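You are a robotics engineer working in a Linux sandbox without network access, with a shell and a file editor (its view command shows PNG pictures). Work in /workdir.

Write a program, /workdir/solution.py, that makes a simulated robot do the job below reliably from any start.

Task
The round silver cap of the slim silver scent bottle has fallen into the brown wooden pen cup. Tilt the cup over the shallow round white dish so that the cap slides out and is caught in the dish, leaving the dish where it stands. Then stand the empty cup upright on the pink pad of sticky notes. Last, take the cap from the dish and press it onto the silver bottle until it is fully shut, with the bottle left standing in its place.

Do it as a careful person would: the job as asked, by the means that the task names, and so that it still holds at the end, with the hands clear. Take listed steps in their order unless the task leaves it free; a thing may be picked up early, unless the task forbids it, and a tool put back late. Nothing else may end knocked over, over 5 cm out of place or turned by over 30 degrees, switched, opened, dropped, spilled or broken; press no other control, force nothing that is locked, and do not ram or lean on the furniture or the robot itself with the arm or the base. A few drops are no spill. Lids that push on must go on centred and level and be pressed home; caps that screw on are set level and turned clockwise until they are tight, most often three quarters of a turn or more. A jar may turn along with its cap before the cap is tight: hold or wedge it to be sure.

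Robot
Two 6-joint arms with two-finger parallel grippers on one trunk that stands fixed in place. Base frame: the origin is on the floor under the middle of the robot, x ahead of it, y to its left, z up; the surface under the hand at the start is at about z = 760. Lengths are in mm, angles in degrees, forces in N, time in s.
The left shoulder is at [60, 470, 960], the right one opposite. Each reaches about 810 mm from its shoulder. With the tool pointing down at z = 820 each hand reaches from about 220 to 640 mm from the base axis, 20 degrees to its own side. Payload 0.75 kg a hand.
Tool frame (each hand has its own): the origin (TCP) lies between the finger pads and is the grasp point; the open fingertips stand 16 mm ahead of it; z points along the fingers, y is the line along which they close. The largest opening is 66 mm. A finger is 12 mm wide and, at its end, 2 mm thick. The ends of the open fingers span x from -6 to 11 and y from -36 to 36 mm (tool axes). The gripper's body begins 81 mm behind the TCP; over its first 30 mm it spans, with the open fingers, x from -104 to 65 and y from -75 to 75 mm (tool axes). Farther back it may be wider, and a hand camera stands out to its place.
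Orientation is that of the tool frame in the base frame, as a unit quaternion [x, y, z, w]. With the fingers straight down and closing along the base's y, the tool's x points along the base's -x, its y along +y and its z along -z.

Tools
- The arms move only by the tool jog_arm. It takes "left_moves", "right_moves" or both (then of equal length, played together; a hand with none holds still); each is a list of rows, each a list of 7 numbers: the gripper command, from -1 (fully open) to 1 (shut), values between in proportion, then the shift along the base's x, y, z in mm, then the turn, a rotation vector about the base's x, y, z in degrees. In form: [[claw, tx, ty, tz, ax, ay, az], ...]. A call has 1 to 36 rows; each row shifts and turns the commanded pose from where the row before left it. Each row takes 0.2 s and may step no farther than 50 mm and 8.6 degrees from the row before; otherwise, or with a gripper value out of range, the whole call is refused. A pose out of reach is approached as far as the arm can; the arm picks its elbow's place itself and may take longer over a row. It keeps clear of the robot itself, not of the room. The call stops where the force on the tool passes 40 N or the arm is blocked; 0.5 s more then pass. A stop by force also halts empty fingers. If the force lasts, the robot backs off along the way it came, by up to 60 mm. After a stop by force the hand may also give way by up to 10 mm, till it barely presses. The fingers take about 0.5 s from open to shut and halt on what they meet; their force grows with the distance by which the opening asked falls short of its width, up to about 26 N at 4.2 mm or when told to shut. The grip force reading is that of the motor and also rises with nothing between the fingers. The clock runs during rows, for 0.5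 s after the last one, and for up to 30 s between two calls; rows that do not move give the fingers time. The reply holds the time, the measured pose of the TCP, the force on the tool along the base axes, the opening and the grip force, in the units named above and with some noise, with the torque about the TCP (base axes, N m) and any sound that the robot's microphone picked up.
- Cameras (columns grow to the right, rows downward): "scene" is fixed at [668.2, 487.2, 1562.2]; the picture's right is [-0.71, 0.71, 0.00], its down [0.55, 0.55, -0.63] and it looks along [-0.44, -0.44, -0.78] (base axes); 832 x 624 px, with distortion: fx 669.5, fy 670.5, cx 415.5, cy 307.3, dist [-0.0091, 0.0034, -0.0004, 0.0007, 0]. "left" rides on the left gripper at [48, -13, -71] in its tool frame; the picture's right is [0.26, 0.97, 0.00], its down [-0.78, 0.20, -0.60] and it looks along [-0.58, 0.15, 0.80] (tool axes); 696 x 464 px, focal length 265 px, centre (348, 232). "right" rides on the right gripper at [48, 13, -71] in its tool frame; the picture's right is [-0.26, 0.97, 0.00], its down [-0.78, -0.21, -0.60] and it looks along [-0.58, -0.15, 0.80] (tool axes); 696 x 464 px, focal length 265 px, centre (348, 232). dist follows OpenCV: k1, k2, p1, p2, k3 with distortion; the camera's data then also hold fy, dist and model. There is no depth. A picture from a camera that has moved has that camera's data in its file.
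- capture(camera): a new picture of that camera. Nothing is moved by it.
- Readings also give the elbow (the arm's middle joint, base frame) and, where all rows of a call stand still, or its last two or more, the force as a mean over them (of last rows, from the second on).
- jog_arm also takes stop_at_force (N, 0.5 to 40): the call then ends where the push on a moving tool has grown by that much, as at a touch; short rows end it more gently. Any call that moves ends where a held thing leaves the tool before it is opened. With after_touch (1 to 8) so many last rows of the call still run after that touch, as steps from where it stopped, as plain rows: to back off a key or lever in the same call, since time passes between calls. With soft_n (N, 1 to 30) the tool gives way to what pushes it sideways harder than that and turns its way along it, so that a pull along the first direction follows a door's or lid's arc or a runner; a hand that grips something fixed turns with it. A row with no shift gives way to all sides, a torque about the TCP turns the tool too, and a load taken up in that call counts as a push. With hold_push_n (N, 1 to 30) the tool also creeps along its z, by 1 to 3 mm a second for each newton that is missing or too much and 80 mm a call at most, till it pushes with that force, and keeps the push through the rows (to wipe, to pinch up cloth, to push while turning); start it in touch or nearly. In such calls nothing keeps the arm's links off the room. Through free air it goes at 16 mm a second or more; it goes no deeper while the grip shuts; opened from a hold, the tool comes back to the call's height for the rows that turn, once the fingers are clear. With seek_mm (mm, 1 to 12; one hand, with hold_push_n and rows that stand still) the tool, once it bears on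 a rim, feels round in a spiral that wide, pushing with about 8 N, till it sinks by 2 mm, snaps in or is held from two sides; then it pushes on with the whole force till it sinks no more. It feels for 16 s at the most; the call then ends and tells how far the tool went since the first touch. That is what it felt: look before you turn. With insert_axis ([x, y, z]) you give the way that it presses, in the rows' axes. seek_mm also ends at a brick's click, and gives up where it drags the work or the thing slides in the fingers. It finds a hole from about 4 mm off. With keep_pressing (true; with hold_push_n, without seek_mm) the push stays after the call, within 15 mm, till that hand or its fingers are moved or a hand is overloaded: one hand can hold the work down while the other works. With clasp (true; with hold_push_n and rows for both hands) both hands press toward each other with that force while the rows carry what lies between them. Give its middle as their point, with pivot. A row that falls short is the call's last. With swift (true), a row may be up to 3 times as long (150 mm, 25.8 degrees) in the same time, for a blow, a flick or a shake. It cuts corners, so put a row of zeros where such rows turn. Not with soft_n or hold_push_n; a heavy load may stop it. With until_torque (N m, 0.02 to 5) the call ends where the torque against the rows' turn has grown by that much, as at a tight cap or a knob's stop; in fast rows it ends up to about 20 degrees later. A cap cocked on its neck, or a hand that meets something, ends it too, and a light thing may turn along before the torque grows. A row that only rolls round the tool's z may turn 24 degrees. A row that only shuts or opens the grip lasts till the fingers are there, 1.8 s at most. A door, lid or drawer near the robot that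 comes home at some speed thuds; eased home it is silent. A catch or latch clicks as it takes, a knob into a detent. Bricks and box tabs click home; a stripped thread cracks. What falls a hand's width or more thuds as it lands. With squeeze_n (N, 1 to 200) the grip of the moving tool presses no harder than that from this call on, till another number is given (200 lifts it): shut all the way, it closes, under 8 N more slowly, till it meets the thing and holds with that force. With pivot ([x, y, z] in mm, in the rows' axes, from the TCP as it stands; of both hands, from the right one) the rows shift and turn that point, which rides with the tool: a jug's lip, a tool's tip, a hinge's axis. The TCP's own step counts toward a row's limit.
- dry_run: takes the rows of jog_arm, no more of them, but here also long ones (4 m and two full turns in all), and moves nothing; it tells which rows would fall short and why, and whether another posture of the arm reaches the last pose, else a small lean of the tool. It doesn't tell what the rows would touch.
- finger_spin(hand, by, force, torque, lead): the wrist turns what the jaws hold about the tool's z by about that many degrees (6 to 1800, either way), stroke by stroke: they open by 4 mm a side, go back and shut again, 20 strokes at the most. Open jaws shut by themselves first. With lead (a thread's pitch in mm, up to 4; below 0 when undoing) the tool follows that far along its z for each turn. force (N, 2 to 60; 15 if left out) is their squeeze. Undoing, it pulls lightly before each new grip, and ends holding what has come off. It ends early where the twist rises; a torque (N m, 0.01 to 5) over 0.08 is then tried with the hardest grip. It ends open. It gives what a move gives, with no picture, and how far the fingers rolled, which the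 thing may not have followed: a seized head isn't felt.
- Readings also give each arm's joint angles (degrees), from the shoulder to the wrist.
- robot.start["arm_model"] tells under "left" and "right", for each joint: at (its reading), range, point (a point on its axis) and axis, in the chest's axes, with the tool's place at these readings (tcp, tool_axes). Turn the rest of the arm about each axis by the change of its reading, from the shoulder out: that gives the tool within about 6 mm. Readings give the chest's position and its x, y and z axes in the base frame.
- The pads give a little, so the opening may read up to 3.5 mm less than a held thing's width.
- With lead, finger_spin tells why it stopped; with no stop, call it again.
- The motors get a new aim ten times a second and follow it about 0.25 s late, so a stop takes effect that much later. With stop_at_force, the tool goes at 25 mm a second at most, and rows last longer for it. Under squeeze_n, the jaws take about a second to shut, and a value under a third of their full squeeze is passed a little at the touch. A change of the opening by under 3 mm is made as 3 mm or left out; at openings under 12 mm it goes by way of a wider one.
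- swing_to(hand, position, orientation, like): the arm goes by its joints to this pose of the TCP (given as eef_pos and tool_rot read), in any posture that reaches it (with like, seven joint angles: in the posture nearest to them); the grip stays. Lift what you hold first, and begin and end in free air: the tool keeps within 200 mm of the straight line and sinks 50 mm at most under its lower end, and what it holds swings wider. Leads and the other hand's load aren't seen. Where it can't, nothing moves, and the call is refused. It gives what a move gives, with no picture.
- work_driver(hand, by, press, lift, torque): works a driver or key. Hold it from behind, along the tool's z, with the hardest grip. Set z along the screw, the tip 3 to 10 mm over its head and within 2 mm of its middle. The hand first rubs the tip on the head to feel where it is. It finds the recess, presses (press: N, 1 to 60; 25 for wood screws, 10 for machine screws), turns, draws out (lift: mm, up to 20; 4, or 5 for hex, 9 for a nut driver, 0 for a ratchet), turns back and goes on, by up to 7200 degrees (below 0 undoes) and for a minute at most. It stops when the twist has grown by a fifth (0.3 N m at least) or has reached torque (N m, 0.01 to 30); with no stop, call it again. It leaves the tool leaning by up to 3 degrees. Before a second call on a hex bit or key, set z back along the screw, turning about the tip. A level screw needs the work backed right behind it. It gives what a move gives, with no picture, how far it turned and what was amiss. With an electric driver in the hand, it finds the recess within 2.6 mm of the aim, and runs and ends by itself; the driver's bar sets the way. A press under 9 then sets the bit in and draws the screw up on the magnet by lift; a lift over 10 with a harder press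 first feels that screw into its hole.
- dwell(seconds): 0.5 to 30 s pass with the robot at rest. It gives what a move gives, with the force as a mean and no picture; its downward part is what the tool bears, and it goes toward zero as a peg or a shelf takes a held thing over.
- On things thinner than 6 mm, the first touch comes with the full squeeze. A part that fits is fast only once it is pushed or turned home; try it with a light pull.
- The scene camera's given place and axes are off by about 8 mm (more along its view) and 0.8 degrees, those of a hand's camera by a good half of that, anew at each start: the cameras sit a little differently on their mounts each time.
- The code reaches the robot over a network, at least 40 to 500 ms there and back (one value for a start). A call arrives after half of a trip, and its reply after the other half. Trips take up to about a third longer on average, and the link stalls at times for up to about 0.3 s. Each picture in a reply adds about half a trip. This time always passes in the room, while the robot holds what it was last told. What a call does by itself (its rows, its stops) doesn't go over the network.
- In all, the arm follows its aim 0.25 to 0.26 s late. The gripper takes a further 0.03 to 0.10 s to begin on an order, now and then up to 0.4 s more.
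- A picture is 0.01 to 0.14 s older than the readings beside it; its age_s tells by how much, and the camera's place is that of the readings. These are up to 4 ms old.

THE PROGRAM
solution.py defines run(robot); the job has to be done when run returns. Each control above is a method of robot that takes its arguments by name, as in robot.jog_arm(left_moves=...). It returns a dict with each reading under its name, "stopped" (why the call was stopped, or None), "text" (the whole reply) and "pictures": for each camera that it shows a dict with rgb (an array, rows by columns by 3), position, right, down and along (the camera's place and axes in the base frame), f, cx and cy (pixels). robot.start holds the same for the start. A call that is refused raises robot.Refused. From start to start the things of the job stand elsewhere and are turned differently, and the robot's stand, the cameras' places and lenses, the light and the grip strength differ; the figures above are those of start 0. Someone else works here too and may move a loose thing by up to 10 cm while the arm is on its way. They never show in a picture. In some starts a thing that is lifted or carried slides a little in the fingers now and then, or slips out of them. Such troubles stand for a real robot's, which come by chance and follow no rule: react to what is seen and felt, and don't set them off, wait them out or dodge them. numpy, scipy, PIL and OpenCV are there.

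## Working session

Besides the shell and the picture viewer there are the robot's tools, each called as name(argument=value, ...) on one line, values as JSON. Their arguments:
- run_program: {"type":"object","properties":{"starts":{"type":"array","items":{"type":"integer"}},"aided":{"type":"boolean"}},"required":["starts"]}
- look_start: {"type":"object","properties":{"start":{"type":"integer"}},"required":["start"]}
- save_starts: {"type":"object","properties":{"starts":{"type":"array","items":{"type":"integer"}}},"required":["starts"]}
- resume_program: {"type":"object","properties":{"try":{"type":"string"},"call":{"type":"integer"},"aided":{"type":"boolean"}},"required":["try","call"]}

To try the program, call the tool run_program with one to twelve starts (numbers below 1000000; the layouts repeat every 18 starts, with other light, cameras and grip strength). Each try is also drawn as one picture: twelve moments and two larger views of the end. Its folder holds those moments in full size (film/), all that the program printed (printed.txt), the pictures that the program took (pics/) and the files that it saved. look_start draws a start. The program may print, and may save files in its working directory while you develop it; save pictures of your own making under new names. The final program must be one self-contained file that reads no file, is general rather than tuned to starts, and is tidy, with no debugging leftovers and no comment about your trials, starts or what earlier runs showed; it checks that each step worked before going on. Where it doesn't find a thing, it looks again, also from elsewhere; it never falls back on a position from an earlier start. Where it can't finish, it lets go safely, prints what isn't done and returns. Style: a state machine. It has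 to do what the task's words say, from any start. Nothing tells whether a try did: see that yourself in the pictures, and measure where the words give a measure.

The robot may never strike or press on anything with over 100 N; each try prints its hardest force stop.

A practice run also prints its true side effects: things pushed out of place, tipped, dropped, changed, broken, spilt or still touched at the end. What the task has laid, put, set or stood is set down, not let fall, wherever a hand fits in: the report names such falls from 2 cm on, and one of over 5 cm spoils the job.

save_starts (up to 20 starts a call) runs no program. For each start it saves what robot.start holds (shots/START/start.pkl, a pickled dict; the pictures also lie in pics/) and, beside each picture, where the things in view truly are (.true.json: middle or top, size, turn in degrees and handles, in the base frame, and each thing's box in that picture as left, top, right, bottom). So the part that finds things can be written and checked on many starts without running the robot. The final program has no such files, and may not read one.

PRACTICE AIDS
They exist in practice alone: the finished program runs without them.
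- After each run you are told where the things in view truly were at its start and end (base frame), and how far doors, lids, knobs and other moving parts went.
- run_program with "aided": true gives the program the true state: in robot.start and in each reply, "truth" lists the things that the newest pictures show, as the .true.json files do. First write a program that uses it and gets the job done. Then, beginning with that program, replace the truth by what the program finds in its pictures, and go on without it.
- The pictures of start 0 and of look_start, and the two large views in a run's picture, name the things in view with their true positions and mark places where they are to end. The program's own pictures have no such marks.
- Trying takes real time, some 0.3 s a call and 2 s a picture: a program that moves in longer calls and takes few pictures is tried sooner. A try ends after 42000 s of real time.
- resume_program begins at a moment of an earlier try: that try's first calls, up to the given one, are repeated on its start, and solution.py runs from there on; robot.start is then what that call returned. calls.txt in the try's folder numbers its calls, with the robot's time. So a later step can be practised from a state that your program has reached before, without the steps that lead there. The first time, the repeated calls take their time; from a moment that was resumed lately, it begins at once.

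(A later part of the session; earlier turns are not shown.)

```bash
cd /workdir/dev; grep -A62 -m1 "^-- reach_pad" ../runs/038_start34/dbg.txt | cut -c1-150
```

```text
-- reach_pad 46 121.4
46 plan left [ -18.   26.  136. -120.  -64.   19.] spare 11 pitch 34 heading=-93 lean=0 | 
48 moved [] | cup [309.0, 437.0, 849.0] t1 dish [355.0, 47.0, 772.0] t0 pad [302.0, 380.0, 765.0] t0 bottle [420.0, -135.0, 819.0] t0 cap [333.0, 34.0
-- stand_cup 48 123.5
49 load <1.25/0.55 [320.  442.2 802.2] h72 t1> [-1.5  0.  -0.5] [-0.  -1.   0.2] 53.80 | cup [309.0, 437.0, 849.0] t1
49 pad <0.73/0.58 [309.7 380.4 755.6] h63 t3> | pad [302.0, 380.0, 765.0] t0 cup [309.0, 437.0, 849.0] t1
51 load <1.15/0.56 [309.7 382.3 786. ] h60 t3> [-0.  -0.4  0.2] [ 0.2 -0.1 -0.3] 53.80 | cup [298.0, 378.0, 834.0] t1
51 pad <1.30/0.38 [313.7 384.1 764. ] h68 t2> | pad [302.0, 380.0, 765.0] t0 cup [298.0, 378.0, 834.0] t1
53 load <1.12/0.55 [310.5 380.3 774.7] h66 t2> [-0.2 -0.   0.2] [-0.1  0.1  0. ] 53.80 | cup [299.0, 376.0, 823.0] t1
53 pad <0.60/0.42 [309.6 379.2 755.5] h89 t2> | pad [302.0, 380.0, 765.0] t0 cup [299.0, 376.0, 823.0] t1
57 load <1.08/0.52 [310.8 381.  773.9] h74 t2> [-3.4  0.5 -3.3] [-0.6  0.9  0.6] 52.90 | cup [298.0, 376.0, 822.0] t0
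57 pad <0.66/0.51 [308.5 377.1 754.5] h95 t2> | pad [302.0, 380.0, 765.0] t0 cup [298.0, 376.0, 822.0] t0
   [call 58 jog_arm stopped in row 3 (left hand): the force on the tool passed its limit at 48 N (the readings are from after the stop); the commanded
Setback in stand_cup: the left arm was stopped (stopped in row 3 (left hand): the force on the tool passed its limit at 48 N (the readings are from af
-- recover 58 140.2
-- survey 62 154.2
63 moved [] | cup [315.0, 472.0, 1096.0] t54 dish [355.0, 47.0, 772.0] t0 pad [302.0, 380.0, 765.0] t0 bottle [420.0, -135.0, 819.0] t0 cap [333.0, 34
-- reach_pad 63 154.2
63 plan left [ -18.   28.  135. -119.  -63.   19.] spare 10 pitch 34 heading=-93 lean=0 | 
67 moved [] | cup [305.0, 430.0, 863.0] t13 dish [355.0, 47.0, 772.0] t0 pad [302.0, 380.0, 765.0] t0 bottle [420.0, -135.0, 819.0] t0 cap [333.0, 34.
-- stand_cup 67 167.4
68 load <1.31/0.62 [316.5 445.4 816.7] h-84 t11> [-1.6 -0.9 -4.7] [ 0.3 12.1 -1.3] 52.10 | cup [305.0, 430.0, 863.0] t13
68 pad <1.20/0.83 [319.1 381.6 766.2] h85 t2> | pad [302.0, 380.0, 765.0] t0 cup [305.0, 430.0, 863.0] t13
71 load <1.27/0.62 [318.4 380.7 796.6] h77 t3> [-0.9  0.4 -0.6] [ 0.  -0.2 -0. ] 52.10 | cup [304.0, 376.0, 845.0] t1
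71 pad <1.35/0.57 [314.9 385.  763.5] h61 t2> | pad [302.0, 380.0, 765.0] t0 cup [304.0, 376.0, 845.0] t1
73 load <1.28/0.61 [315.2 385.9 781.5] h53 t1> [ 0.2 -0.1  0.1] [0.  0.2 0.1] 52.10 | cup [302.0, 380.0, 830.0] t0
73 pad <1.19/0.71 [315.3 385.5 763.2] h57 t1> | pad [302.0, 380.0, 765.0] t0 cup [302.0, 380.0, 830.0] t0
75 load <1.15/0.63 [315.  385.6 776.2] h64 t2> [0.1 0.  0.4] [-0.1 -0.1 -0. ] 52.10 | cup [301.0, 380.0, 826.0] t0
75 pad <1.18/0.64 [315.5 385.7 762.8] h55 t1> | pad [302.0, 380.0, 765.0] t0 cup [301.0, 380.0, 826.0] t0
79 stood <1.18/1.00 [323.5 384.6 777. ] h84 t3> [-0.6 -7.9  4.2] 1.83 | cup [303.0, 380.0, 822.0] t0 pad [302.0, 380.0, 765.0] t0
-- find_cap 79 187.8
79 plan left [54. 30. 89. -0. 56. -0.] spare 39 pitch 85  | 
Setback in find_cap: the left arm has no free way.
-- recover 79 187.8
-- survey 84 205.2
85 moved [] | cup [303.0, 380.0, 822.0] t0 dish [355.0, 47.0, 772.0] t0 pad [302.0, 380.0, 765.0] t0 bottle [420.0, -135.0, 819.0] t0 cap [333.0, 34.0
-- find_cap 85 205.2
85 plan left [54. 30. 89. -0. 56. -0.] spare 39 pitch 85  | 
87 dish <0.83/0.83 [352.5  45.  765.5] h63 t4> | dish [355.0, 47.0, 772.0] t0
87 cap 0.92 <0.64/0.93 [356.6  13.7 776.7] h133 t68> | cap [333.0, 34.0, 785.0] t105
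-- reach_cap 87 212.3
87 plan right [ 63.  48.  67.  -8.  55. -62.] spare 0 pitch 78 opening=35 | 
-- take_cap 90 230.3
91 cap <0.34/1.00 [355.   24.8 761.2] h136 t67> 1.34 | cap [333.0, 34.0, 785.0] t105
91 other <0.39/1.00 [330.9  19.7 770.8] h49 t97> 1.39 | 
94 cap <0.30/1.00 [354.9  24.3 766.8] h137 t68> 1.14 | cap [335.0, 36.0, 784.0] t101
96 cap <0.22/1.00 [358.3  23.6 769.1] h137 t69> 0.95 | cap [339.0, 37.0, 782.0] t95
102 cap <0.24/0.99 [359.9  24.6 770.6] h139 t67> 1.11 | cap [343.0, 38.0, 780.0] t90
106 load <0.39/0.93 [363.   26.7 778.8] h167 t27> [-0.4 -1.7 19.8] [  2.4 -44.8  -2.4] 21.60 | cap [344.0, 32.0, 809.0] t89
-- reach_bottle 106 250.9
106 plan right [ 29.  18. 127. -59. -40.  33.] spare 54 pitch 25 heading=67 | 
110 load <0.45/0.90 [ 423.  -200.5  887.4] h-119 t30> [ 2.5 -1.7 12.1] [  1.9 -46.3  -1.9] 21.30 | cap [425.0, -209.0, 919.0] t138
110 bottle <0.85/0.86 [ 409.  -138.4  753.9] h72 t4> [ 11.5 -69.5  16.9] | [  5. -74. 140.] t138 b0
-- post_watcher 110 262.2
110 plan left [ 76.  40.  75. -57.  42.  83.] spare 6 pitch 40  | 
113 post <0.64/1.00 [ 414.5 -124.4  754. ] h27 t6> | 
-- bring_cap_over 113 275.8
Setback in bring_cap_over: the right arm cannot make a straight move.
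-- recover 113 275.8
-- survey 120 301.3
121 moved [] | cup [303.0, 380.0, 822.0] t0 dish [355.0, 46.0, 772.0] t0 pad [302.0, 380.0, 765.0] t0 bottle [420.0, -135.0, 819.0] t0 cap [267.0, -46
-- reach_bottle 121 301.3
-- lay_cap 121 301.3
```

```bash
cd /workdir; ls; wc -l src/*.py; cat dev/h.py; cat src/a_base.py src/b_shapes.py
```

```text
dev
old
pics
runs
shots
solution.py
src
start0
tmp
  105 src/a_base.py
  156 src/b_shapes.py
  203 src/c_vision.py
  282 src/d_arm.py
   98 src/e_room.py
  301 src/f_plans.py
  176 src/g_find.py
   87 src/h_table.py
   58 src/i_gauge.py
  505 src/j_job.py
 1971 total
"""Harness: runs the Job with logging; truth is only printed, never used."""
import sys; sys.path.insert(0,'/workdir/dev')
from lib import *
import traceback
N=dict(cup='wooden pen cup',dish='trinket dish',pad='sticky notes',bottle='silver scent bottle',cap='silver bottle cap')
SHOW=dict(cup='cup',load='*',pad='pad cup',stood='cup pad',moved='cup dish pad bottle cap',cap='cap',dish='dish',tilt='cup cap dish',glitter='cap dish',bottle='rel',cross='rel',hooked='rel',level='rel',capped='rel',push='rel',lift='rel')
def fmt(w):
    if isinstance(w,S.Sighting): return f'<{w.fit:.2f}/{w.share:.2f} {w.frame[:3,3].round(1)} h{heading_of(w.frame[:3,2]):.0f} t{angle_between(w.frame[:3,2],UP):.0f}>'
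    if isinstance(w,S.Move): return f"{w.arm.name} {w.path[-1].round()} spare {w.spare:.0f} pitch {90-angle_between(w.end[:3,2],-UP):.0f} "+' '.join(f'{k}={getattr(w,k):.0f}' for k in('heading','lean','dip','opening') if hasattr(w,k))
    if isinstance(w,tuple): return ' '.join(map(fmt,w))
    if isinstance(w,(float,np.floating)): return f'{w:.2f}'
    if isinstance(w,np.ndarray): return str(w.round(1))
    return str(w)
def start(robot,Job=None,first=None,peek=True):
    so=sys.stdout; dbg=open('dbg.txt','w',buffering=1); spy=Spy(robot); job=(Job or S.Job)(spy); trail=[]; aided='truth' in robot.start; k=[0]
    def tell(keys):
        T=spy.truth; out=[]
        for key in keys.split():
            if key=='*': key=S.NAMES[job.arm.load.shape]
            if key=='rel' and N['cap'] in T and N['bottle'] in T: c,b=T[N['cap']],T[N['bottle']]; out.append(f"{np.array(c['centre'])-b['centre']+[0,0,40]} t{c['tilt']} b{b['tilt']}")
            elif N.get(key) in T: out.append(f"{key} {T[N[key]]['centre']} t{T[N[key]].get('tilt')}")
        return ' '.join(out)
    def note(what,*w):
        if what=='state': spy.tag=w[0]; print('--',w[0],spy.calls,job.rig.readings['time'],file=dbg); return
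        if what=='trail': trail.append('%.1f,%.1f,%.1f(%.0f)'%(*w[0],w[1],w[2])); return
        if what=='hooked': print('   ',*trail[-12:],file=dbg); trail.clear()
        if aided and peek:
            if what=='tilt' and w[0] in(90,130,153): job.rig.picture('scene')
            elif what=='tilt': return
            if what in('push','lift'):
                k[0]+=1
                if k[0]%4==0: job.arm.look()
        print(spy.calls,what,*map(fmt,w),'|',tell(SHOW.get(what,'')),file=dbg)
    class Tee:
        def write(s,t):
            dbg.write(t)
            if t.startswith(('Setback','Giving','Not')): so.write(t[:110]+' ')
            if t.startswith('Done'): so.write('+')
        def flush(s): pass
    S.note=note; sys.stdout=Tee()
    if first: job.begin=types.MethodType(first,job)
    try: job.run()
    except Exception: traceback.print_exc(file=dbg); print(traceback.format_exc()[-300:],file=so)
    finally: sys.stdout=so
def run(robot): start(robot)
"""Pour the scent bottle's cap from the pen cup into the dish, stand the cup on the
sticky notes, and press the cap onto the bottle.

Lengths are in mm and angles in degrees. A pose is a 4 x 4 matrix in the base frame.
A thing's own frame has its origin in the middle of its foot and z along its axis.
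"""
import collections
import contextlib
import functools
import itertools
import math
import re

import cv2
import numpy as np
from scipy.spatial.transform import Rotation

TABLE = 760.0
UP = np.array([0.0, 0.0, 1.0])


# ---------------------------------------------------------------- rigid motions

def turn(vector):
    return cv2.Rodrigues(np.radians(np.asarray(vector, float)))[0]


def turn_vector(rotation):
    return Rotation.from_matrix(rotation).as_rotvec(degrees=True)


def about_x(angle):
    c, s = math.cos(math.radians(angle)), math.sin(math.radians(angle))
    return np.array([[1, 0, 0], [0, c, -s], [0, s, c]])


def about_y(angle):
    c, s = math.cos(math.radians(angle)), math.sin(math.radians(angle))
    return np.array([[c, 0, s], [0, 1, 0], [-s, 0, c]])


def about_z(angle):
    c, s = math.cos(math.radians(angle)), math.sin(math.radians(angle))
    return np.array([[c, -s, 0], [s, c, 0], [0, 0, 1]])


def aim(heading, pitch, roll=0.0):
    """Axes whose z has this heading and points down by pitch."""
    return about_z(heading) @ about_y(90 + pitch) @ about_z(roll)


def pose(place=(0, 0, 0), axes=None):
    result = np.eye(4)
    result[:3, 3] = place
    if axes is not None:
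        result[:3, :3] = axes
    return result


def inverse(frame):
    return pose(-frame[:3, 3] @ frame[:3, :3], frame[:3, :3].T)


def carry(frame, points):
    return np.asarray(points, float) @ frame[:3, :3].T + frame[:3, 3]


def shifted(frame, shift):
    return pose(frame[:3, 3] + shift, frame[:3, :3])


def turned(frame, rotation, pivot):
    return pose(pivot + rotation @ (frame[:3, 3] - pivot), rotation @ frame[:3, :3])


def difference(start, end):
    """The shift and the rotation vector that lead from one pose to another."""
    return end[:3, 3] - start[:3, 3], turn_vector(end[:3, :3] @ start[:3, :3].T)


def size(vector):
    return float(np.linalg.norm(vector))


def unit(vector):
    return vector / max(size(vector), 1e-9)


def wrap(angle, period=360.0):
    return (angle + period / 2) % period - period / 2


def heading_of(vector):
    return math.degrees(math.atan2(vector[1], vector[0]))


def angle_between(a, b):
    return math.degrees(math.acos(np.clip(unit(a) @ unit(b), -1, 1)))


def align(a, b):
    """The smallest rotation that takes direction a to direction b."""
    return turn(unit(np.cross(a, b)) * angle_between(a, b))


# ---------------------------------------------------------------- shapes
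# outline(eye) gives the edges seen from eye, in the thing's frame: points and tangents.

def line_points(start, end, count):
    along = (np.arange(count) + 0.5) / count
    return start + (end - start) * along[:, None], np.tile(unit(end - start), (count, 1))


def ring_points(radius, height, count, phase=0.0):
    a = phase + (np.arange(count) + 0.5) * 2 * np.pi / count
    return (np.c_[radius * np.cos(a), radius * np.sin(a), np.full(count, height)],
            np.c_[-np.sin(a), np.cos(a), np.zeros(count)])


def joined(parts):
    return tuple(np.vstack([np.zeros((0, 3)), *(part[k] for part in parts)]) for k in (0, 1))


class Shape:
    """profile lists (radius, height) from the foot up; spacing is that of outline points."""

    def __init__(self, profile, spacing):
        self.profile = np.array(profile, float)
        self.spacing = spacing
        self.height = self.profile[-1, 1]
        self.radius = self.profile[:, 0].max()
        self.middle = UP * self.height / 2
        self.hull = np.vstack([ring_points(r, z, 12)[0] for r, z in self.profile])

    def count(self, length):
        return max(1, round(length / self.spacing))

    def wall(self, heights):
        """The radius to keep out of."""
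        return np.interp(heights, self.profile[:, 1], self.profile[:, 0])

    def distance(self, points):
        """Roughly how far points lie outside the solid."""
        heights = points[..., 2]
        side = np.hypot(points[..., 0], points[..., 1]) - self.wall(heights)
        ends = np.maximum(-heights, heights - self.height)
        return np.where((side > 0) & (ends > 0), np.hypot(side, ends), np.maximum(side, ends))


class Prism(Shape):
    """A convex solid whose sides face along x and at equal steps from there."""

    def __init__(self, profile, spacing, sides, rim):
        super().__init__(profile, spacing)
        self.sides, self.rim = sides, rim
        self.corners = np.array([ring_points(r, z, sides)[0] for r, z in self.profile])
        self.hull = self.corners.reshape(-1, 3)

    def outline(self, eye):
        here, after = self.corners, np.roll(self.corners, -1, axis=1)
        normals = np.cross(after[:-1] - here[:-1], here[1:] - here[:-1])
        facing = np.vstack([[eye[2] < 0] * self.sides, ((eye - here[:-1]) * normals).sum(2) > 0,
                            [eye[2] > self.height] * self.sides])
        edges = [(here[k, j], after[k, j]) for k, j in np.argwhere(facing[:-1] != facing[1:])]
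        upright = facing[1:-1] != np.roll(facing[1:-1], 1, axis=1)
        edges += [(here[k, j], here[k + 1, j]) for k, j in np.argwhere(upright)]
        if eye[2] - self.height > 0.15 * size(eye):
            rim = ring_points(self.rim, self.height, self.sides)[0]
            edges += [(rim[j - 1], rim[j]) for j in range(self.sides) if facing[-2, j - 1]]
        return joined([line_points(a, b, self.count(size(b - a))) for a, b in edges])


class Lathe(Shape):
    """A round solid; creases are the places in the profile that show as rings."""

    def __init__(self, profile, spacing, creases, sparse_below=0.0):
        super().__init__(profile, spacing)
        self.creases, self.sparse_below = creases, sparse_below

    def wall(self, heights):
        return self.radius

    def outline(self, eye):
        reach, facing = max(math.hypot(eye[0], eye[1]), 1e-6), math.atan2(eye[1], eye[0])
        parts = []
        for (r0, z0), (r1, z1) in zip(self.profile[:-1], self.profile[1:]):
            cosine = (r0 + (r1 - r0) / (z1 - z0) * (eye[2] - z0)) / reach
            if abs(cosine) < 1:
                thinning = 3 if z1 <= self.sparse_below else 1
                count = self.count(math.hypot(r1 - r0, z1 - z0) / thinning)
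                for a in (facing - math.acos(cosine), facing + math.acos(cosine)):
                    out = np.array([math.cos(a), math.sin(a), 0])
                    parts.append(line_points(out * r0 + UP * z0, out * r1 + UP * z1, count))
        for radius, height in self.profile[self.creases]:
            thinning = 3 if height < self.sparse_below else 1
            parts.append(ring_points(radius, height, self.count(2 * np.pi * radius / thinning), facing))
        points, tangents = joined(parts)
        rays = eye - points
        rays /= np.linalg.norm(rays, axis=1)[:, None]
        steps = points[:, None] + rays[:, None] * np.geomspace(0.6, self.height, 20)[None, :, None]
        wall = np.interp(steps[..., 2], self.profile[:, 1], self.profile[:, 0], left=0, right=0)
        seen = ~(np.hypot(steps[..., 0], steps[..., 1]) < wall - 0.1).any(1)
        return points[seen], tangents[seen]


class Bowl(Shape):
    """An open dish: its rim and, where the rim does not hide it, the edge of its floor."""

    def __init__(self, profile, spacing, floor):
        super().__init__(profile, spacing)
        self.floor = floor

    def surface(self, radii):
        return np.interp(radii, [self.floor[0] + 2, self.radius - 1], [8, self.height + 1])

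    def distance(self, points):
        radii = np.hypot(points[..., 0], points[..., 1])
        above = points[..., 2] - self.surface(radii)
        side = radii - self.radius - 1
        return np.where(side > 0, np.hypot(side, np.maximum(above, 0)), above * np.interp(radii, [25, 35], [1, 0.8]))

    def outline(self, eye):
        points, tangents = ring_points(*self.floor, self.count(np.pi * self.floor[0]))
        crossing = points + (eye - points) * (self.height - self.floor[1]) / (eye[2] - self.floor[1])
        seen = (np.hypot(crossing[:, 0], crossing[:, 1]) < self.radius - 4) & (eye[2] > self.height)
        return joined([ring_points(self.radius, self.height, self.count(2 * np.pi * self.radius)),
                       (points[seen], tangents[seen])])


class Fingers:
    """The edges of both fingers near their tips, in the tool's frame."""
    middle = np.array([3.0, 0.0, 16.0])

    def __init__(self, opening):
        half = opening / 2 - 0.1
        tip_front, tip_back = np.array([7.7, half, 16]), np.array([-2.0, half, 16])
        back, outer_tip = np.array([-16.6, half + 4, -25]), np.array([7.7, half + 2.3, 16])
        outer = np.array([14.1, half + 15.3, -15])
        edges = [(tip_front, tip_back, 0.1, 0.9, 8), (tip_back, back, 0.03, 1, 20), (outer_tip, outer, 0.04, 1, 20)]
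        points, tangents = joined([line_points(a + (b - a) * s, a + (b - a) * e, n) for a, b, s, e, n in edges])
        wedge = np.array([tip_front, tip_back, outer_tip, tip_back + (back - tip_back) * 2.2,
                          outer_tip + (outer - outer_tip) * 2.2, [20, half + 3, -52]])
        mirror = np.array([1, -1, 1])
        self.edges = joined([(points, tangents), (points * mirror, tangents * mirror)])
        self.wedges = (wedge, wedge * mirror)

    def outline(self, eye):
        return self.edges


CUP = Prism([(27.8, 0), (38.4, 92.6), (29.3, 105)], 3.5, sides=6, rim=28.2)
PAD = Prism([(53.7, 0), (53.7, 10)], 4.0, sides=4, rim=53.7)
DISH = Bowl([(31, 0), (54, 23)], 4.0, floor=(30, 4))
BOTTLE = Lathe([(14.6, 0), (12.6, 8), (12.7, 23), (13.4, 39), (15.6, 60), (17.6, 75.4), (15.75, 92.7), (6.7, 102.8),
                (6.3, 115.5), (4.0, 115.6), (4.0, 121.5)], 1.5, creases=[0, 5, 6, 7, 8, 10], sparse_below=76)
CAP = Lathe([(9.3, 0), (12.9, 5.9), (9.5, 13.7), (13.2, 21.9), (12.95, 31.3), (3.6, 39.2)], 1.5, creases=range(6))
NECK, SEAT = 116.8, 106.5
CAPPED = Lathe([*BOTTLE.profile[:8], (6.6, SEAT - 0.1), *(CAP.profile + [0, SEAT])], 1.5,
               creases=[0, 5, 6, 7, 9, 10, 11, 12, 13, 14], sparse_below=76)
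```

```bash
cd /workdir; cat src/j_job.py
```

```text
# ---------------------------------------------------------------- the job

PARKED = np.array([0.0, -35.0, 120.0, 0.0, 80.0, 0.0])
POURED = "tilting the cap out of the cup into the dish"
STOOD = "standing the cup on the pad"
SHUT = "pressing the cap home on the bottle"


class Job:
    """The state machine. Each state is a method that checks its own result and gives the next state.
    A state that raises Setback is followed by recover, which goes on from what is not yet done."""
    MOST_SETBACKS, MOST_VISITS = 14, 12
    AIM_SHIFTS = ((0, 0), (1.3, 0), (-1.3, 0), (0, 0), (0.5, 1.2), (0.5, -1.2), (2.8, 0), (-2.8, 0))

    def __init__(self, robot):
        self.rig = Rig(robot)
        self.layout = Layout(self.rig)
        self.arm = self.rig.arms[0]
        self.done, self.cap_is_out = set(), False
        self.plan = self.gauge = self.cap = self.cup_home = self.first_view = None
        self.aim_shifts = itertools.cycle(self.AIM_SHIFTS)
        self.visits, self.firm_presses = collections.Counter(), 0

    def run(self):
        state = self.begin
        while state:
            name = state.__name__
            self.visits[name] += 1
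            note("state", name)
            try:
                if self.visits[name] > (self.MOST_SETBACKS if name in ("recover", "survey") else self.MOST_VISITS):
                    print(f"Giving up: {name} has been tried too often.")
                    break
                state = state()
            except Setback as setback:
                print(f"Setback in {name}: {setback}.")
                state = self.recover
        self.let_go()
        for step in (POURED, STOOD, SHUT):
            print("Done:" if step in self.done else "Not done:", step)

    # -- moving about

    def room(self):
        return self.layout.room_for(self.arm)

    def travel(self, goal, steepest=180.0, arm=None):
        arm = arm or self.arm
        path = route(arm, self.layout.room_for(arm), arm.joints, goal, max(arm.opening, 20), arm.load, steepest)
        if path is None:
            raise Setback(f"the {arm.name} arm has no free way")
        arm.run(path)

    def park(self, arm):
        if np.abs(arm.joints - PARKED).max() > 7:
            self.travel(PARKED, 75, arm)

    def set_off(self, plan, otherwise, steepest=180.0):
        """Takes up a plan and goes to where it begins, with the other arm out of the way."""
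        if not plan:
            raise Setback(otherwise)
        note("plan", plan)
        self.plan, self.arm = plan, plan.arm
        self.park(self.rig.other(plan.arm))
        self.travel(plan.path[0], steepest)

    def either_arm(self, planner):
        """The better of the two arms' plans; the arm that is out already has a small advantage."""
        plans = [planner(arm, self.layout.room()) for arm in self.rig.arms]
        return max(filter(None, plans), key=lambda plan: plan.merit + 4 * (plan.arm is self.arm), default=None)

    def anything_moved(self):
        return bool(self.layout.recheck(self.layout.scene()))

    def pick_up(self, shape, held, lift):
        arm = self.arm
        arm.grip(0)
        if not 1.2 * shape.radius < arm.opening < 2.4 * shape.radius:
            raise Setback(f"the fingers missed the {NAMES[shape]}")
        arm.load = Load(shape, held)
        self.layout.places.pop(shape, None)
        arm.move(shifted(arm.tool, UP * lift), 8)
        follow_load(arm, arm.look())

    def set_down(self, support, place, target, opening):
        """Lowers the load and lets go of it. target gives the tool's pose for a place of the support."""
        arm = self.arm
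        for rise, doubt in ((20, 17), (8, 5), (3, 3), (-2, 3)):
            view = arm.look()
            follow_load(arm, view)
            if support:
                view.hide(carry(arm.tool, arm.load.points), 4)
                seen = track(view, support, place, doubt, 2)
                note(NAMES[support], seen)
                if seen.fit > GOOD_FIT[support] - 0.12 * (support is DISH) and seen.share > (0.15 if rise == 20 else 0.5):
                    place = seen.frame
                elif rise == 20 and seen.share > 0.3:
                    raise Setback(f"the {NAMES[support]} is not where it was")
            arm.move(shifted(target(place), UP * rise), 5, within=2 if rise > 0 else None)
        thing, arm.load = arm.held, None
        arm.grip(opening)
        return thing, place

    # -- looking round

    def begin(self):
        for arm in self.rig.arms:
            arm.calibrate()
            arm.run(blend(arm.joints, PARKED, 4))
        return self.survey

    def survey(self):
        layout = self.layout
        view = layout.scene()
        self.first_view = self.first_view or view
        layout.recheck(view)
        wanted = [CUP, DISH, PAD, CAPPED if CAPPED in layout.places else BOTTLE]
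        missing = [shape for shape in wanted if shape not in layout.places
                   and not (self.arm.load and self.arm.load.shape is shape) and not layout.find(view, shape)]
        for y in (-80, 140, 360) if not self.arm.load else ():
            look = missing and self.either_arm(lambda arm, room: lookout(arm, room, np.array([470.0, y, TABLE])))
            if look:
                self.set_off(look, "")
                view = self.arm.look()
                missing = [shape for shape in missing if not layout.find(view, shape)]
        return self.next_step()

    def next_step(self):
        load, places = self.arm.load, self.layout.places
        if CUP in places and PAD in places and (places[CUP][2, 2] < 0.9 or size((places[CUP] - places[PAD])[:2, 3]) > 25):
            self.done.discard(STOOD)
        if load and load.shape is CUP:
            return self.reach_pad if self.cap_is_out else self.reach_dish
        if load:
            return self.reach_bottle if STOOD in self.done else self.lay_cap
        if not self.cap_is_out or STOOD not in self.done:
            return self.reach_cup
        if SHUT in self.done:
            return self.finish
        return self.reach_top if CAPPED in places else self.find_cap

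    # -- the cup

    def reach_cup(self):
        """Prefers an arm that can both pour and stand the cup; else the arms share the work."""
        layout = self.layout

        def planner(arm, room):
            grasp, rest = best_of(cup_grasps(arm, room, layout[CUP])), layout.room(without=CUP)
            if not grasp:
                return None
            load = Load(CUP, inverse(grasp.end) @ layout[CUP])
            moves = [] if self.cap_is_out else [cup_pour(arm, rest, load, layout[DISH])]
            moves.append(cup_stand(arm, rest, load, pad_top(layout[PAD])))
            grasp.merit += sum(move.merit if move else -100 for move in moves)
            return moves[0] and grasp

        self.set_off(self.either_arm(planner), "no arm can take the cup where it has to go")
        self.arm.grip(66)
        return self.reach_cup if self.anything_moved() else self.take_cup

    def take_cup(self):
        arm, cup = self.arm, self.layout[CUP]
        held = inverse(self.plan.end) @ cup
        for step, doubt in ((1, 19), (2, 4), (3, 3), (3, 2)):
            seen = track(arm.look(), CUP, cup, doubt, 2.5)
            note("cup", seen, difference(cup, seen.frame))
            if seen.fit < GOOD_FIT[CUP]:
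                del self.layout.places[CUP]
                raise Setback("the cup is not where it was")
            cup = seen.frame
            arm.move(cup_approach(cup @ inverse(held), cup[:3, 2])[step], 8, within=2)
        self.layout.measured(CUP, cup)
        self.cup_home = cup if cup[2, 2] > 0.9 else standing(cup)
        self.done.discard(STOOD)
        self.pick_up(CUP, held, 20)
        lean = turn_vector(align(arm.held[:3, 2], UP))
        if size(lean) > 60:
            arm.move(shifted(turned(arm.tool, turn(lean - 50 * unit(lean)), arm.tool[:3, 3]), UP * 30), 8)
        return self.next_step()

    def reach_dish(self):
        arm = self.arm
        plan = cup_pour(arm, self.room(), arm.load, self.layout[DISH])
        if not plan:
            return self.put_cup_back
        self.set_off(plan, "", 75)
        planned = arm.held
        follow_load(arm, arm.look())
        slid = size(carry(arm.held, UP * CUP.height) - carry(planned, UP * CUP.height)) > 6
        return self.reach_dish if slid or self.anything_moved() else self.pour

    def pour(self):
        arm, path = self.arm, self.plan.path
        for tilt, posture in zip(POURING_TILTS[1:], path[1:]):
            arm.run(blend(arm.joints, posture, 2 if tilt <= 90 else 0.35))
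            if tilt == 90:
                arm.settle(arm.forward(posture), 3)
            note("tilt", tilt)
        back = [raised(arm, posture, 25) for posture in path[::-1]]
        arm.run([step for a, b in zip([arm.joints, *back], back) for step in blend(a, b)])
        follow_load(arm, arm.look())
        return self.check_dish

    def check_dish(self):
        layout = self.layout
        plan = cup_stand(self.arm, self.room(), self.arm.load, pad_top(layout[PAD]))
        for posture in [plan.path[0], PARKED] if plan else [PARKED]:
            self.travel(posture)
            view = layout.scene()
            if view.agreement(DISH, layout[DISH])[1] > 0.9:
                break
        layout.recheck(view)
        dish = track(view, DISH, layout[DISH], 5, 0.7).frame
        glitter = glitter_spot(view, dish, dish[:3, 3], 36)[1]
        note("glitter", glitter)
        if glitter > CAP_GLITTER:
            self.done.add(POURED)
        self.cap_is_out = POURED in self.done or self.visits["pour"] >= 3
        return self.next_step()

    def reach_pad(self):
        plan = cup_stand(self.arm, self.room(), self.arm.load, pad_top(self.layout[PAD]))
        if not plan:
            return self.put_cup_back
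        self.set_off(plan, "")
        return self.reach_pad if self.anything_moved() else self.stand_cup

    def stand_cup(self):
        arm, plan, layout = self.arm, self.plan, self.layout
        cup, pad = self.set_down(PAD, layout[PAD], lambda pad: stood(arm.load, pad_top(pad), plan.heading, plan.lean), 66)
        arm.move(cup_approach(arm.tool)[0], 8)
        seen = track(arm.look(), CUP, pose(cup[:3, 3], align(cup[:3, 2], pad[:3, 2]) @ cup[:3, :3]), 5, 3)
        place = carry(inverse(pad_top(pad)), seen.frame[:3, 3])
        note("stood", seen, place, angle_between(seen.frame[:3, 2], pad[:3, 2]))
        if seen.fit < GOOD_FIT[CUP]:
            raise Setback("the cup is not seen on the pad")
        layout.places[CUP] = pose(carry(pad_top(layout[PAD]), place * [1, 1, 0]), standing(seen.frame)[:3, :3])
        if np.abs(place[:2]).max() < 14 and angle_between(seen.frame[:3, 2], pad[:3, 2]) < 7:
            self.done.add(STOOD)
        return self.next_step()

    def put_cup_back(self):
        arm = self.arm
        self.set_off(cup_stand(arm, self.room(), arm.load, self.cup_home), "the cup cannot be put back")
        cup, _ = self.set_down(None, self.cup_home,
                               lambda foot: stood(arm.load, foot, self.plan.heading, self.plan.lean), 66)
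        arm.move(cup_approach(arm.tool)[0], 8)
        self.layout.places[CUP] = standing(cup)
        return self.next_step()

    # -- the cap

    def look_for_cap(self, place):
        """Looks down on a place. Gives whether the cap lies there, and notes how."""
        layout = self.layout
        look = self.either_arm(lambda arm, room: overlook(arm, room, place))
        if not look:
            return False
        self.set_off(look, "")
        view, dish = self.arm.look(), layout[DISH]
        if size(place[:2] - dish[:2, 3]) < 10:
            seen = track(view, DISH, dish, 15, 2)
            note("dish", seen)
            if seen.fit < GOOD_FIT[DISH] - 0.12:
                raise Setback("the dish is not where it was")
            dish = pose(seen.frame[:3, 3], align(UP, seen.frame[:3, 2]))
            layout.measured(DISH, dish)
            place = dish[:3, 3]
        spot, glitter = glitter_spot(view, dish, place, 42)
        seen = glitter > CAP_GLITTER and search_cap(view, dish, spot)
        note("cap", glitter, seen)
        if not seen or seen.merit < 1.0:
            return False
        level = pose(layout[DISH][:3, 3])
        self.cap = resting(level @ inverse(dish) @ seen.frame, level)
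        return True

    def find_cap(self):
        if self.look_for_cap(self.layout[DISH][:3, 3]):
            self.done.add(POURED)
            return self.reach_cap
        return self.search_table

    def search_table(self):
        self.park(self.arm)
        if any(self.look_for_cap(place) for place in self.layout.strays(self.layout.scene(), self.first_view)):
            return self.reach_cap
        if POURED in self.done:
            raise Setback("the cap is nowhere to be seen")
        self.cap_is_out = False
        return self.next_step()

    def reach_cap(self):
        layout = self.layout
        plan = self.either_arm(lambda arm, room: cap_plan(arm, room, self.cap, cap_holds(arm, room, layout[BOTTLE])))
        handy = plan or handiness(self.rig.arms, layout.room(), layout[DISH], layout[BOTTLE])
        for least in (-0.5, -3.0, -6.0):
            plan = plan or self.either_arm(lambda arm, room: cap_turning(arm, room, self.cap, layout[DISH], handy, least))
        self.set_off(plan, "no hand can take the cap as it lies")
        self.arm.grip(plan.opening)
        return self.take_cap

    def take_cap(self):
        arm, cap = self.arm, self.cap
        held = inverse(self.plan.end) @ cap
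        for step, doubt in ((1, 10), (2, 3), (3, 2), (4, 2)):
            view = arm.look()
            seen = track(view, CAP, cap, doubt, 3, kind=GlitteringSighting)
            note("cap", seen, seen.merit)
            if step == 1 and self.lies_otherwise(view, seen):
                return self.reach_cap
            if seen.merit < 0.8:
                raise Setback("the cap is not where it was")
            cap = pose(seen.frame[:3, 3], align(cap[:3, 2], seen.frame[:3, 2]) @ cap[:3, :3])
            arm.move(cap_approach(cap @ inverse(held))[step], 6, within=1.5 if step > 1 else 3)
        self.pick_up(CAP, held, 35)
        return self.next_step() if POURED in self.done else self.lay_cap

    def lies_otherwise(self, view, seen):
        """Checks from a second side which way the cap points, and corrects that if need be."""
        middle = carry(seen.frame, CAP.middle)
        shift = middle - carry(self.cap, CAP.middle)
        other = search_cap(view, shifted(self.layout[DISH], shift), middle)
        note("other", other, other and other.merit)
        if not other or other.merit < seen.merit + 0.15 or angle_between(other.frame[:3, 2], seen.frame[:3, 2]) < 30:
            return False
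        self.cap = resting(shifted(other.frame, -shift), self.layout[DISH])
        return True

    def lay_cap(self):
        arm, room, dish = self.arm, self.layout.room(), self.layout[DISH]
        handy = handiness(self.rig.arms, room, dish, self.layout[BOTTLE]) if BOTTLE in self.layout.places else {}
        plan = cap_laying(arm, room, arm.load, dish, handy)
        self.set_off(plan or cap_laying(arm, room, arm.load, dish, dict.fromkeys(range(0, 360, 20), 0.0)),
                     "the cap cannot be laid in the dish")
        self.set_down(DISH, dish, lambda dish: laid(arm.load, dish, self.plan.heading, self.plan.dip), 36)
        arm.move(cap_approach(arm.tool)[0], 8)
        return self.next_step()

    # -- the bottle

    def reach_bottle(self):
        arm, bottle = self.arm, self.layout[BOTTLE]
        plan = cap_fitting(arm, self.layout.room(), arm.load, bottle)
        if not plan:
            return self.lay_cap
        self.set_off(plan, "")
        self.gauge = Gauge(arm, bottle, plan.heading)
        if not self.gauge.measure(19):
            raise Setback("the bottle is not where it was")
        return self.post_watcher

    def post_watcher(self):
        arm, watcher, bottle = self.arm, self.rig.other(self.arm), self.layout[BOTTLE]
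        room = self.layout.room([ball for posture in self.plan.path[::2] for ball in arm.balls(posture)])
        post = watch_post(watcher, room, bottle, self.plan.heading + 8 * arm.sign)
        note("plan", post)
        if post:
            with contextlib.suppress(Setback):
                self.travel(post.path[0], arm=watcher)
                watcher.grip(66)
                self.gauge.post(watcher)
        return self.bring_cap_over

    def bring_cap_over(self):
        arm, gauge = self.arm, self.gauge
        arm.move(cap_descent(arm, arm.load, gauge.bottle, gauge.heading)[1], 8, within=4)
        if not gauge.measure(5):
            return self.reach_bottle
        return self.hook_cap

    def hook_cap(self):
        """Comes down in small steps, and stops before a rim that lands on the neck bears on it."""
        arm, gauge = self.arm, self.gauge
        shift = about_z(gauge.heading) @ [*next(self.aim_shifts), 0]
        for height in (28, 18):
            arm.move(shifted(gauge.target(height), shift), 6)
        looks, behind = [13, 8], 0.0
        for _ in range(40):
            if looks and gauge.foot[2] < looks[0]:
                looks = [height for height in looks if height < gauge.foot[2]]
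                gauge.measure(2)
            height = gauge.foot[2]
            if height < -5.5 or behind > 4.5:
                break
            here, below = (gauge.target(each)[:3, 3] + shift for each in (height, height - 1.5))
            note("trail", about_z(-gauge.heading)[:2] @ (arm.tool[:3, 3] - here), height, behind)
            arm.creep(below - here + (0.4 if height > 3 else 0.2) * (here - arm.tool[:3, 3]))
            behind = max(0.0, 0.9 * behind + 1.5 + gauge.foot[2] - height) * (height < 8)
        follow_load(arm, arm.look())
        note("hooked", gauge.foot, shift)
        if gauge.foot[2] < -3:
            return self.level_cap
        arm.move(shifted(arm.tool, arm.held[:3, 2] * 20), 5)
        gauge.measure(3)
        return self.hook_cap if arm.trace([gauge.target(28), gauge.target(-8, 0)], arm.joints) else self.reach_bottle

    def level_cap(self):
        """Turns the hooked cap upright about the neck inside it, and lets it drop on."""
        arm, hooked, pivot = self.arm, self.arm.tool, carry(self.arm.held, UP * 3)
        lean = turn_vector(align(arm.held[:3, 2], self.gauge.bottle[:3, 2]))
        for share in (0.25, 0.5, 0.75, 1.0):
            arm.move(shifted(turned(hooked, turn(share * lean), pivot), -UP * 3 * share), 4, within=2.5)
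            note("level", self.gauge.foot)
        arm.load = None
        self.layout.places[CAPPED] = self.layout.places.pop(BOTTLE)
        arm.grip(45)
        arm.move(cap_approach(arm.tool)[0], 8)
        self.park(self.rig.other(arm))
        return self.reach_top

    def reach_top(self):
        self.set_off(self.either_arm(lambda arm, room: cap_press(arm, room, self.layout[CAPPED])),
                     "no hand can press on the cap")
        self.arm.grip(0)
        return self.press_cap

    def press_cap(self):
        """Presses with the fingertips until the cap is heard to snap, and keeps them from pushing sideways."""
        arm, bottle, axes = self.arm, self.layout[CAPPED], self.plan.end[:3, :3]
        for height, doubt in ((22, 17), (12, 4), (6, 2)):
            view = arm.look()
            seen = track(view, CAPPED, bottle, doubt, 2, pivot=UP * CAPPED.height)
            note("capped", seen, view.agreement(CAP, seen.frame @ pose(UP * SEAT)), cap_cover(view, seen.frame @ pose(UP * SEAT)))
            if seen.fit < GOOD_FIT[CAPPED]:
                raise Setback("the cap is not seen on the bottle")
            bottle, cap = seen.frame, seen.frame @ pose(UP * SEAT)
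            if view.agreement(CAP, cap)[0] + cap_cover(view, cap) < 0.5:
                self.layout.places[BOTTLE] = self.layout.places.pop(CAPPED)
                raise Setback("the cap is not on the bottle")
            arm.move(over_cap(bottle, axes, height), 5, within=2)
        touch = over_cap(bottle, axes, 0)[:3, 3]
        for _ in range(50):
            arm.creep((touch - arm.tool[:3, 3]) * [0.5, 0.5, 0] - UP * 2)
            note("push", arm.tool[:3, 3] - touch, arm.reading("force"))
            force = arm.reading("force")
            if force[2] > 33 or size(force) > 37 or self.rig.heard("snap") or arm.tool[2, 3] < touch[2] - 12:
                break
        self.firm_presses += force[2] > 28 and arm.tool[2, 3] < touch[2] + 5
        for _ in range(30):
            arm.creep((touch - arm.tool[:3, 3]) * [0.5, 0.5, 0] + UP * 4)
            note("lift", arm.tool[:3, 3] - touch, arm.reading("force"))
            if arm.tool[2, 3] > touch[2] + 4:
                break
        arm.move(over_cap(bottle, axes, 40), 8)
        if not self.rig.heard("snap") and self.firm_presses < 2:
            return self.press_cap
        self.done.add(SHUT)
        return self.finish

    def finish(self):
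        for arm in self.rig.arms:
            self.park(arm)
        self.layout.recheck(self.layout.scene())
        state = self.next_step()
        return None if state == self.finish else state

    # -- when something goes wrong

    def back_off(self, arm):
        """Frees a hand from whatever it is at."""
        if arm.load and arm.opening < arm.load.shape.radius:
            arm.load = None
        if arm.tool[2, 3] > TABLE + 200:
            return
        if arm.load:
            away = arm.held[:3, 2] if arm.held[2, 2] > 0.8 else UP
            arm.move(shifted(arm.tool, away * 30), 8)
        else:
            arm.grip(min(66, arm.opening + 14))
            arm.move(shifted(arm.tool, UP * 10 - arm.tool[:3, 2] * 60), 8)

    def recover(self):
        for arm in (self.arm, self.rig.other(self.arm)):
            with contextlib.suppress(Setback):
                self.back_off(arm)
        for arm in (self.rig.other(self.arm), self.arm):
            with contextlib.suppress(Setback):
                self.park(arm)
        return self.survey

    def lower_anywhere(self):
        """Lowers the load where the cup first stood until it meets the table, and opens the hand."""
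        arm = self.arm
        self.set_off(overlook(arm, self.room(), self.cup_home[:3, 3] + UP * 40), "there is no room to put it down")
        drop = carry(arm.tool, arm.load.points)[:, 2].min() - TABLE + 10
        arm.drive(arm.line(shifted(arm.tool, -UP * drop), 5), stop_at_force=8)
        arm.load = None
        arm.grip(66)

    def let_go(self):
        """Puts down whatever is still held, and takes both hands out of the way."""
        load = self.arm.load
        for way in (self.put_cup_back if load and load.shape is CUP else self.lay_cap, self.lower_anywhere):
            if self.arm.load:
                with contextlib.suppress(Setback):
                    way()
        self.recover()


def run(robot):
    Job(robot).run()
```

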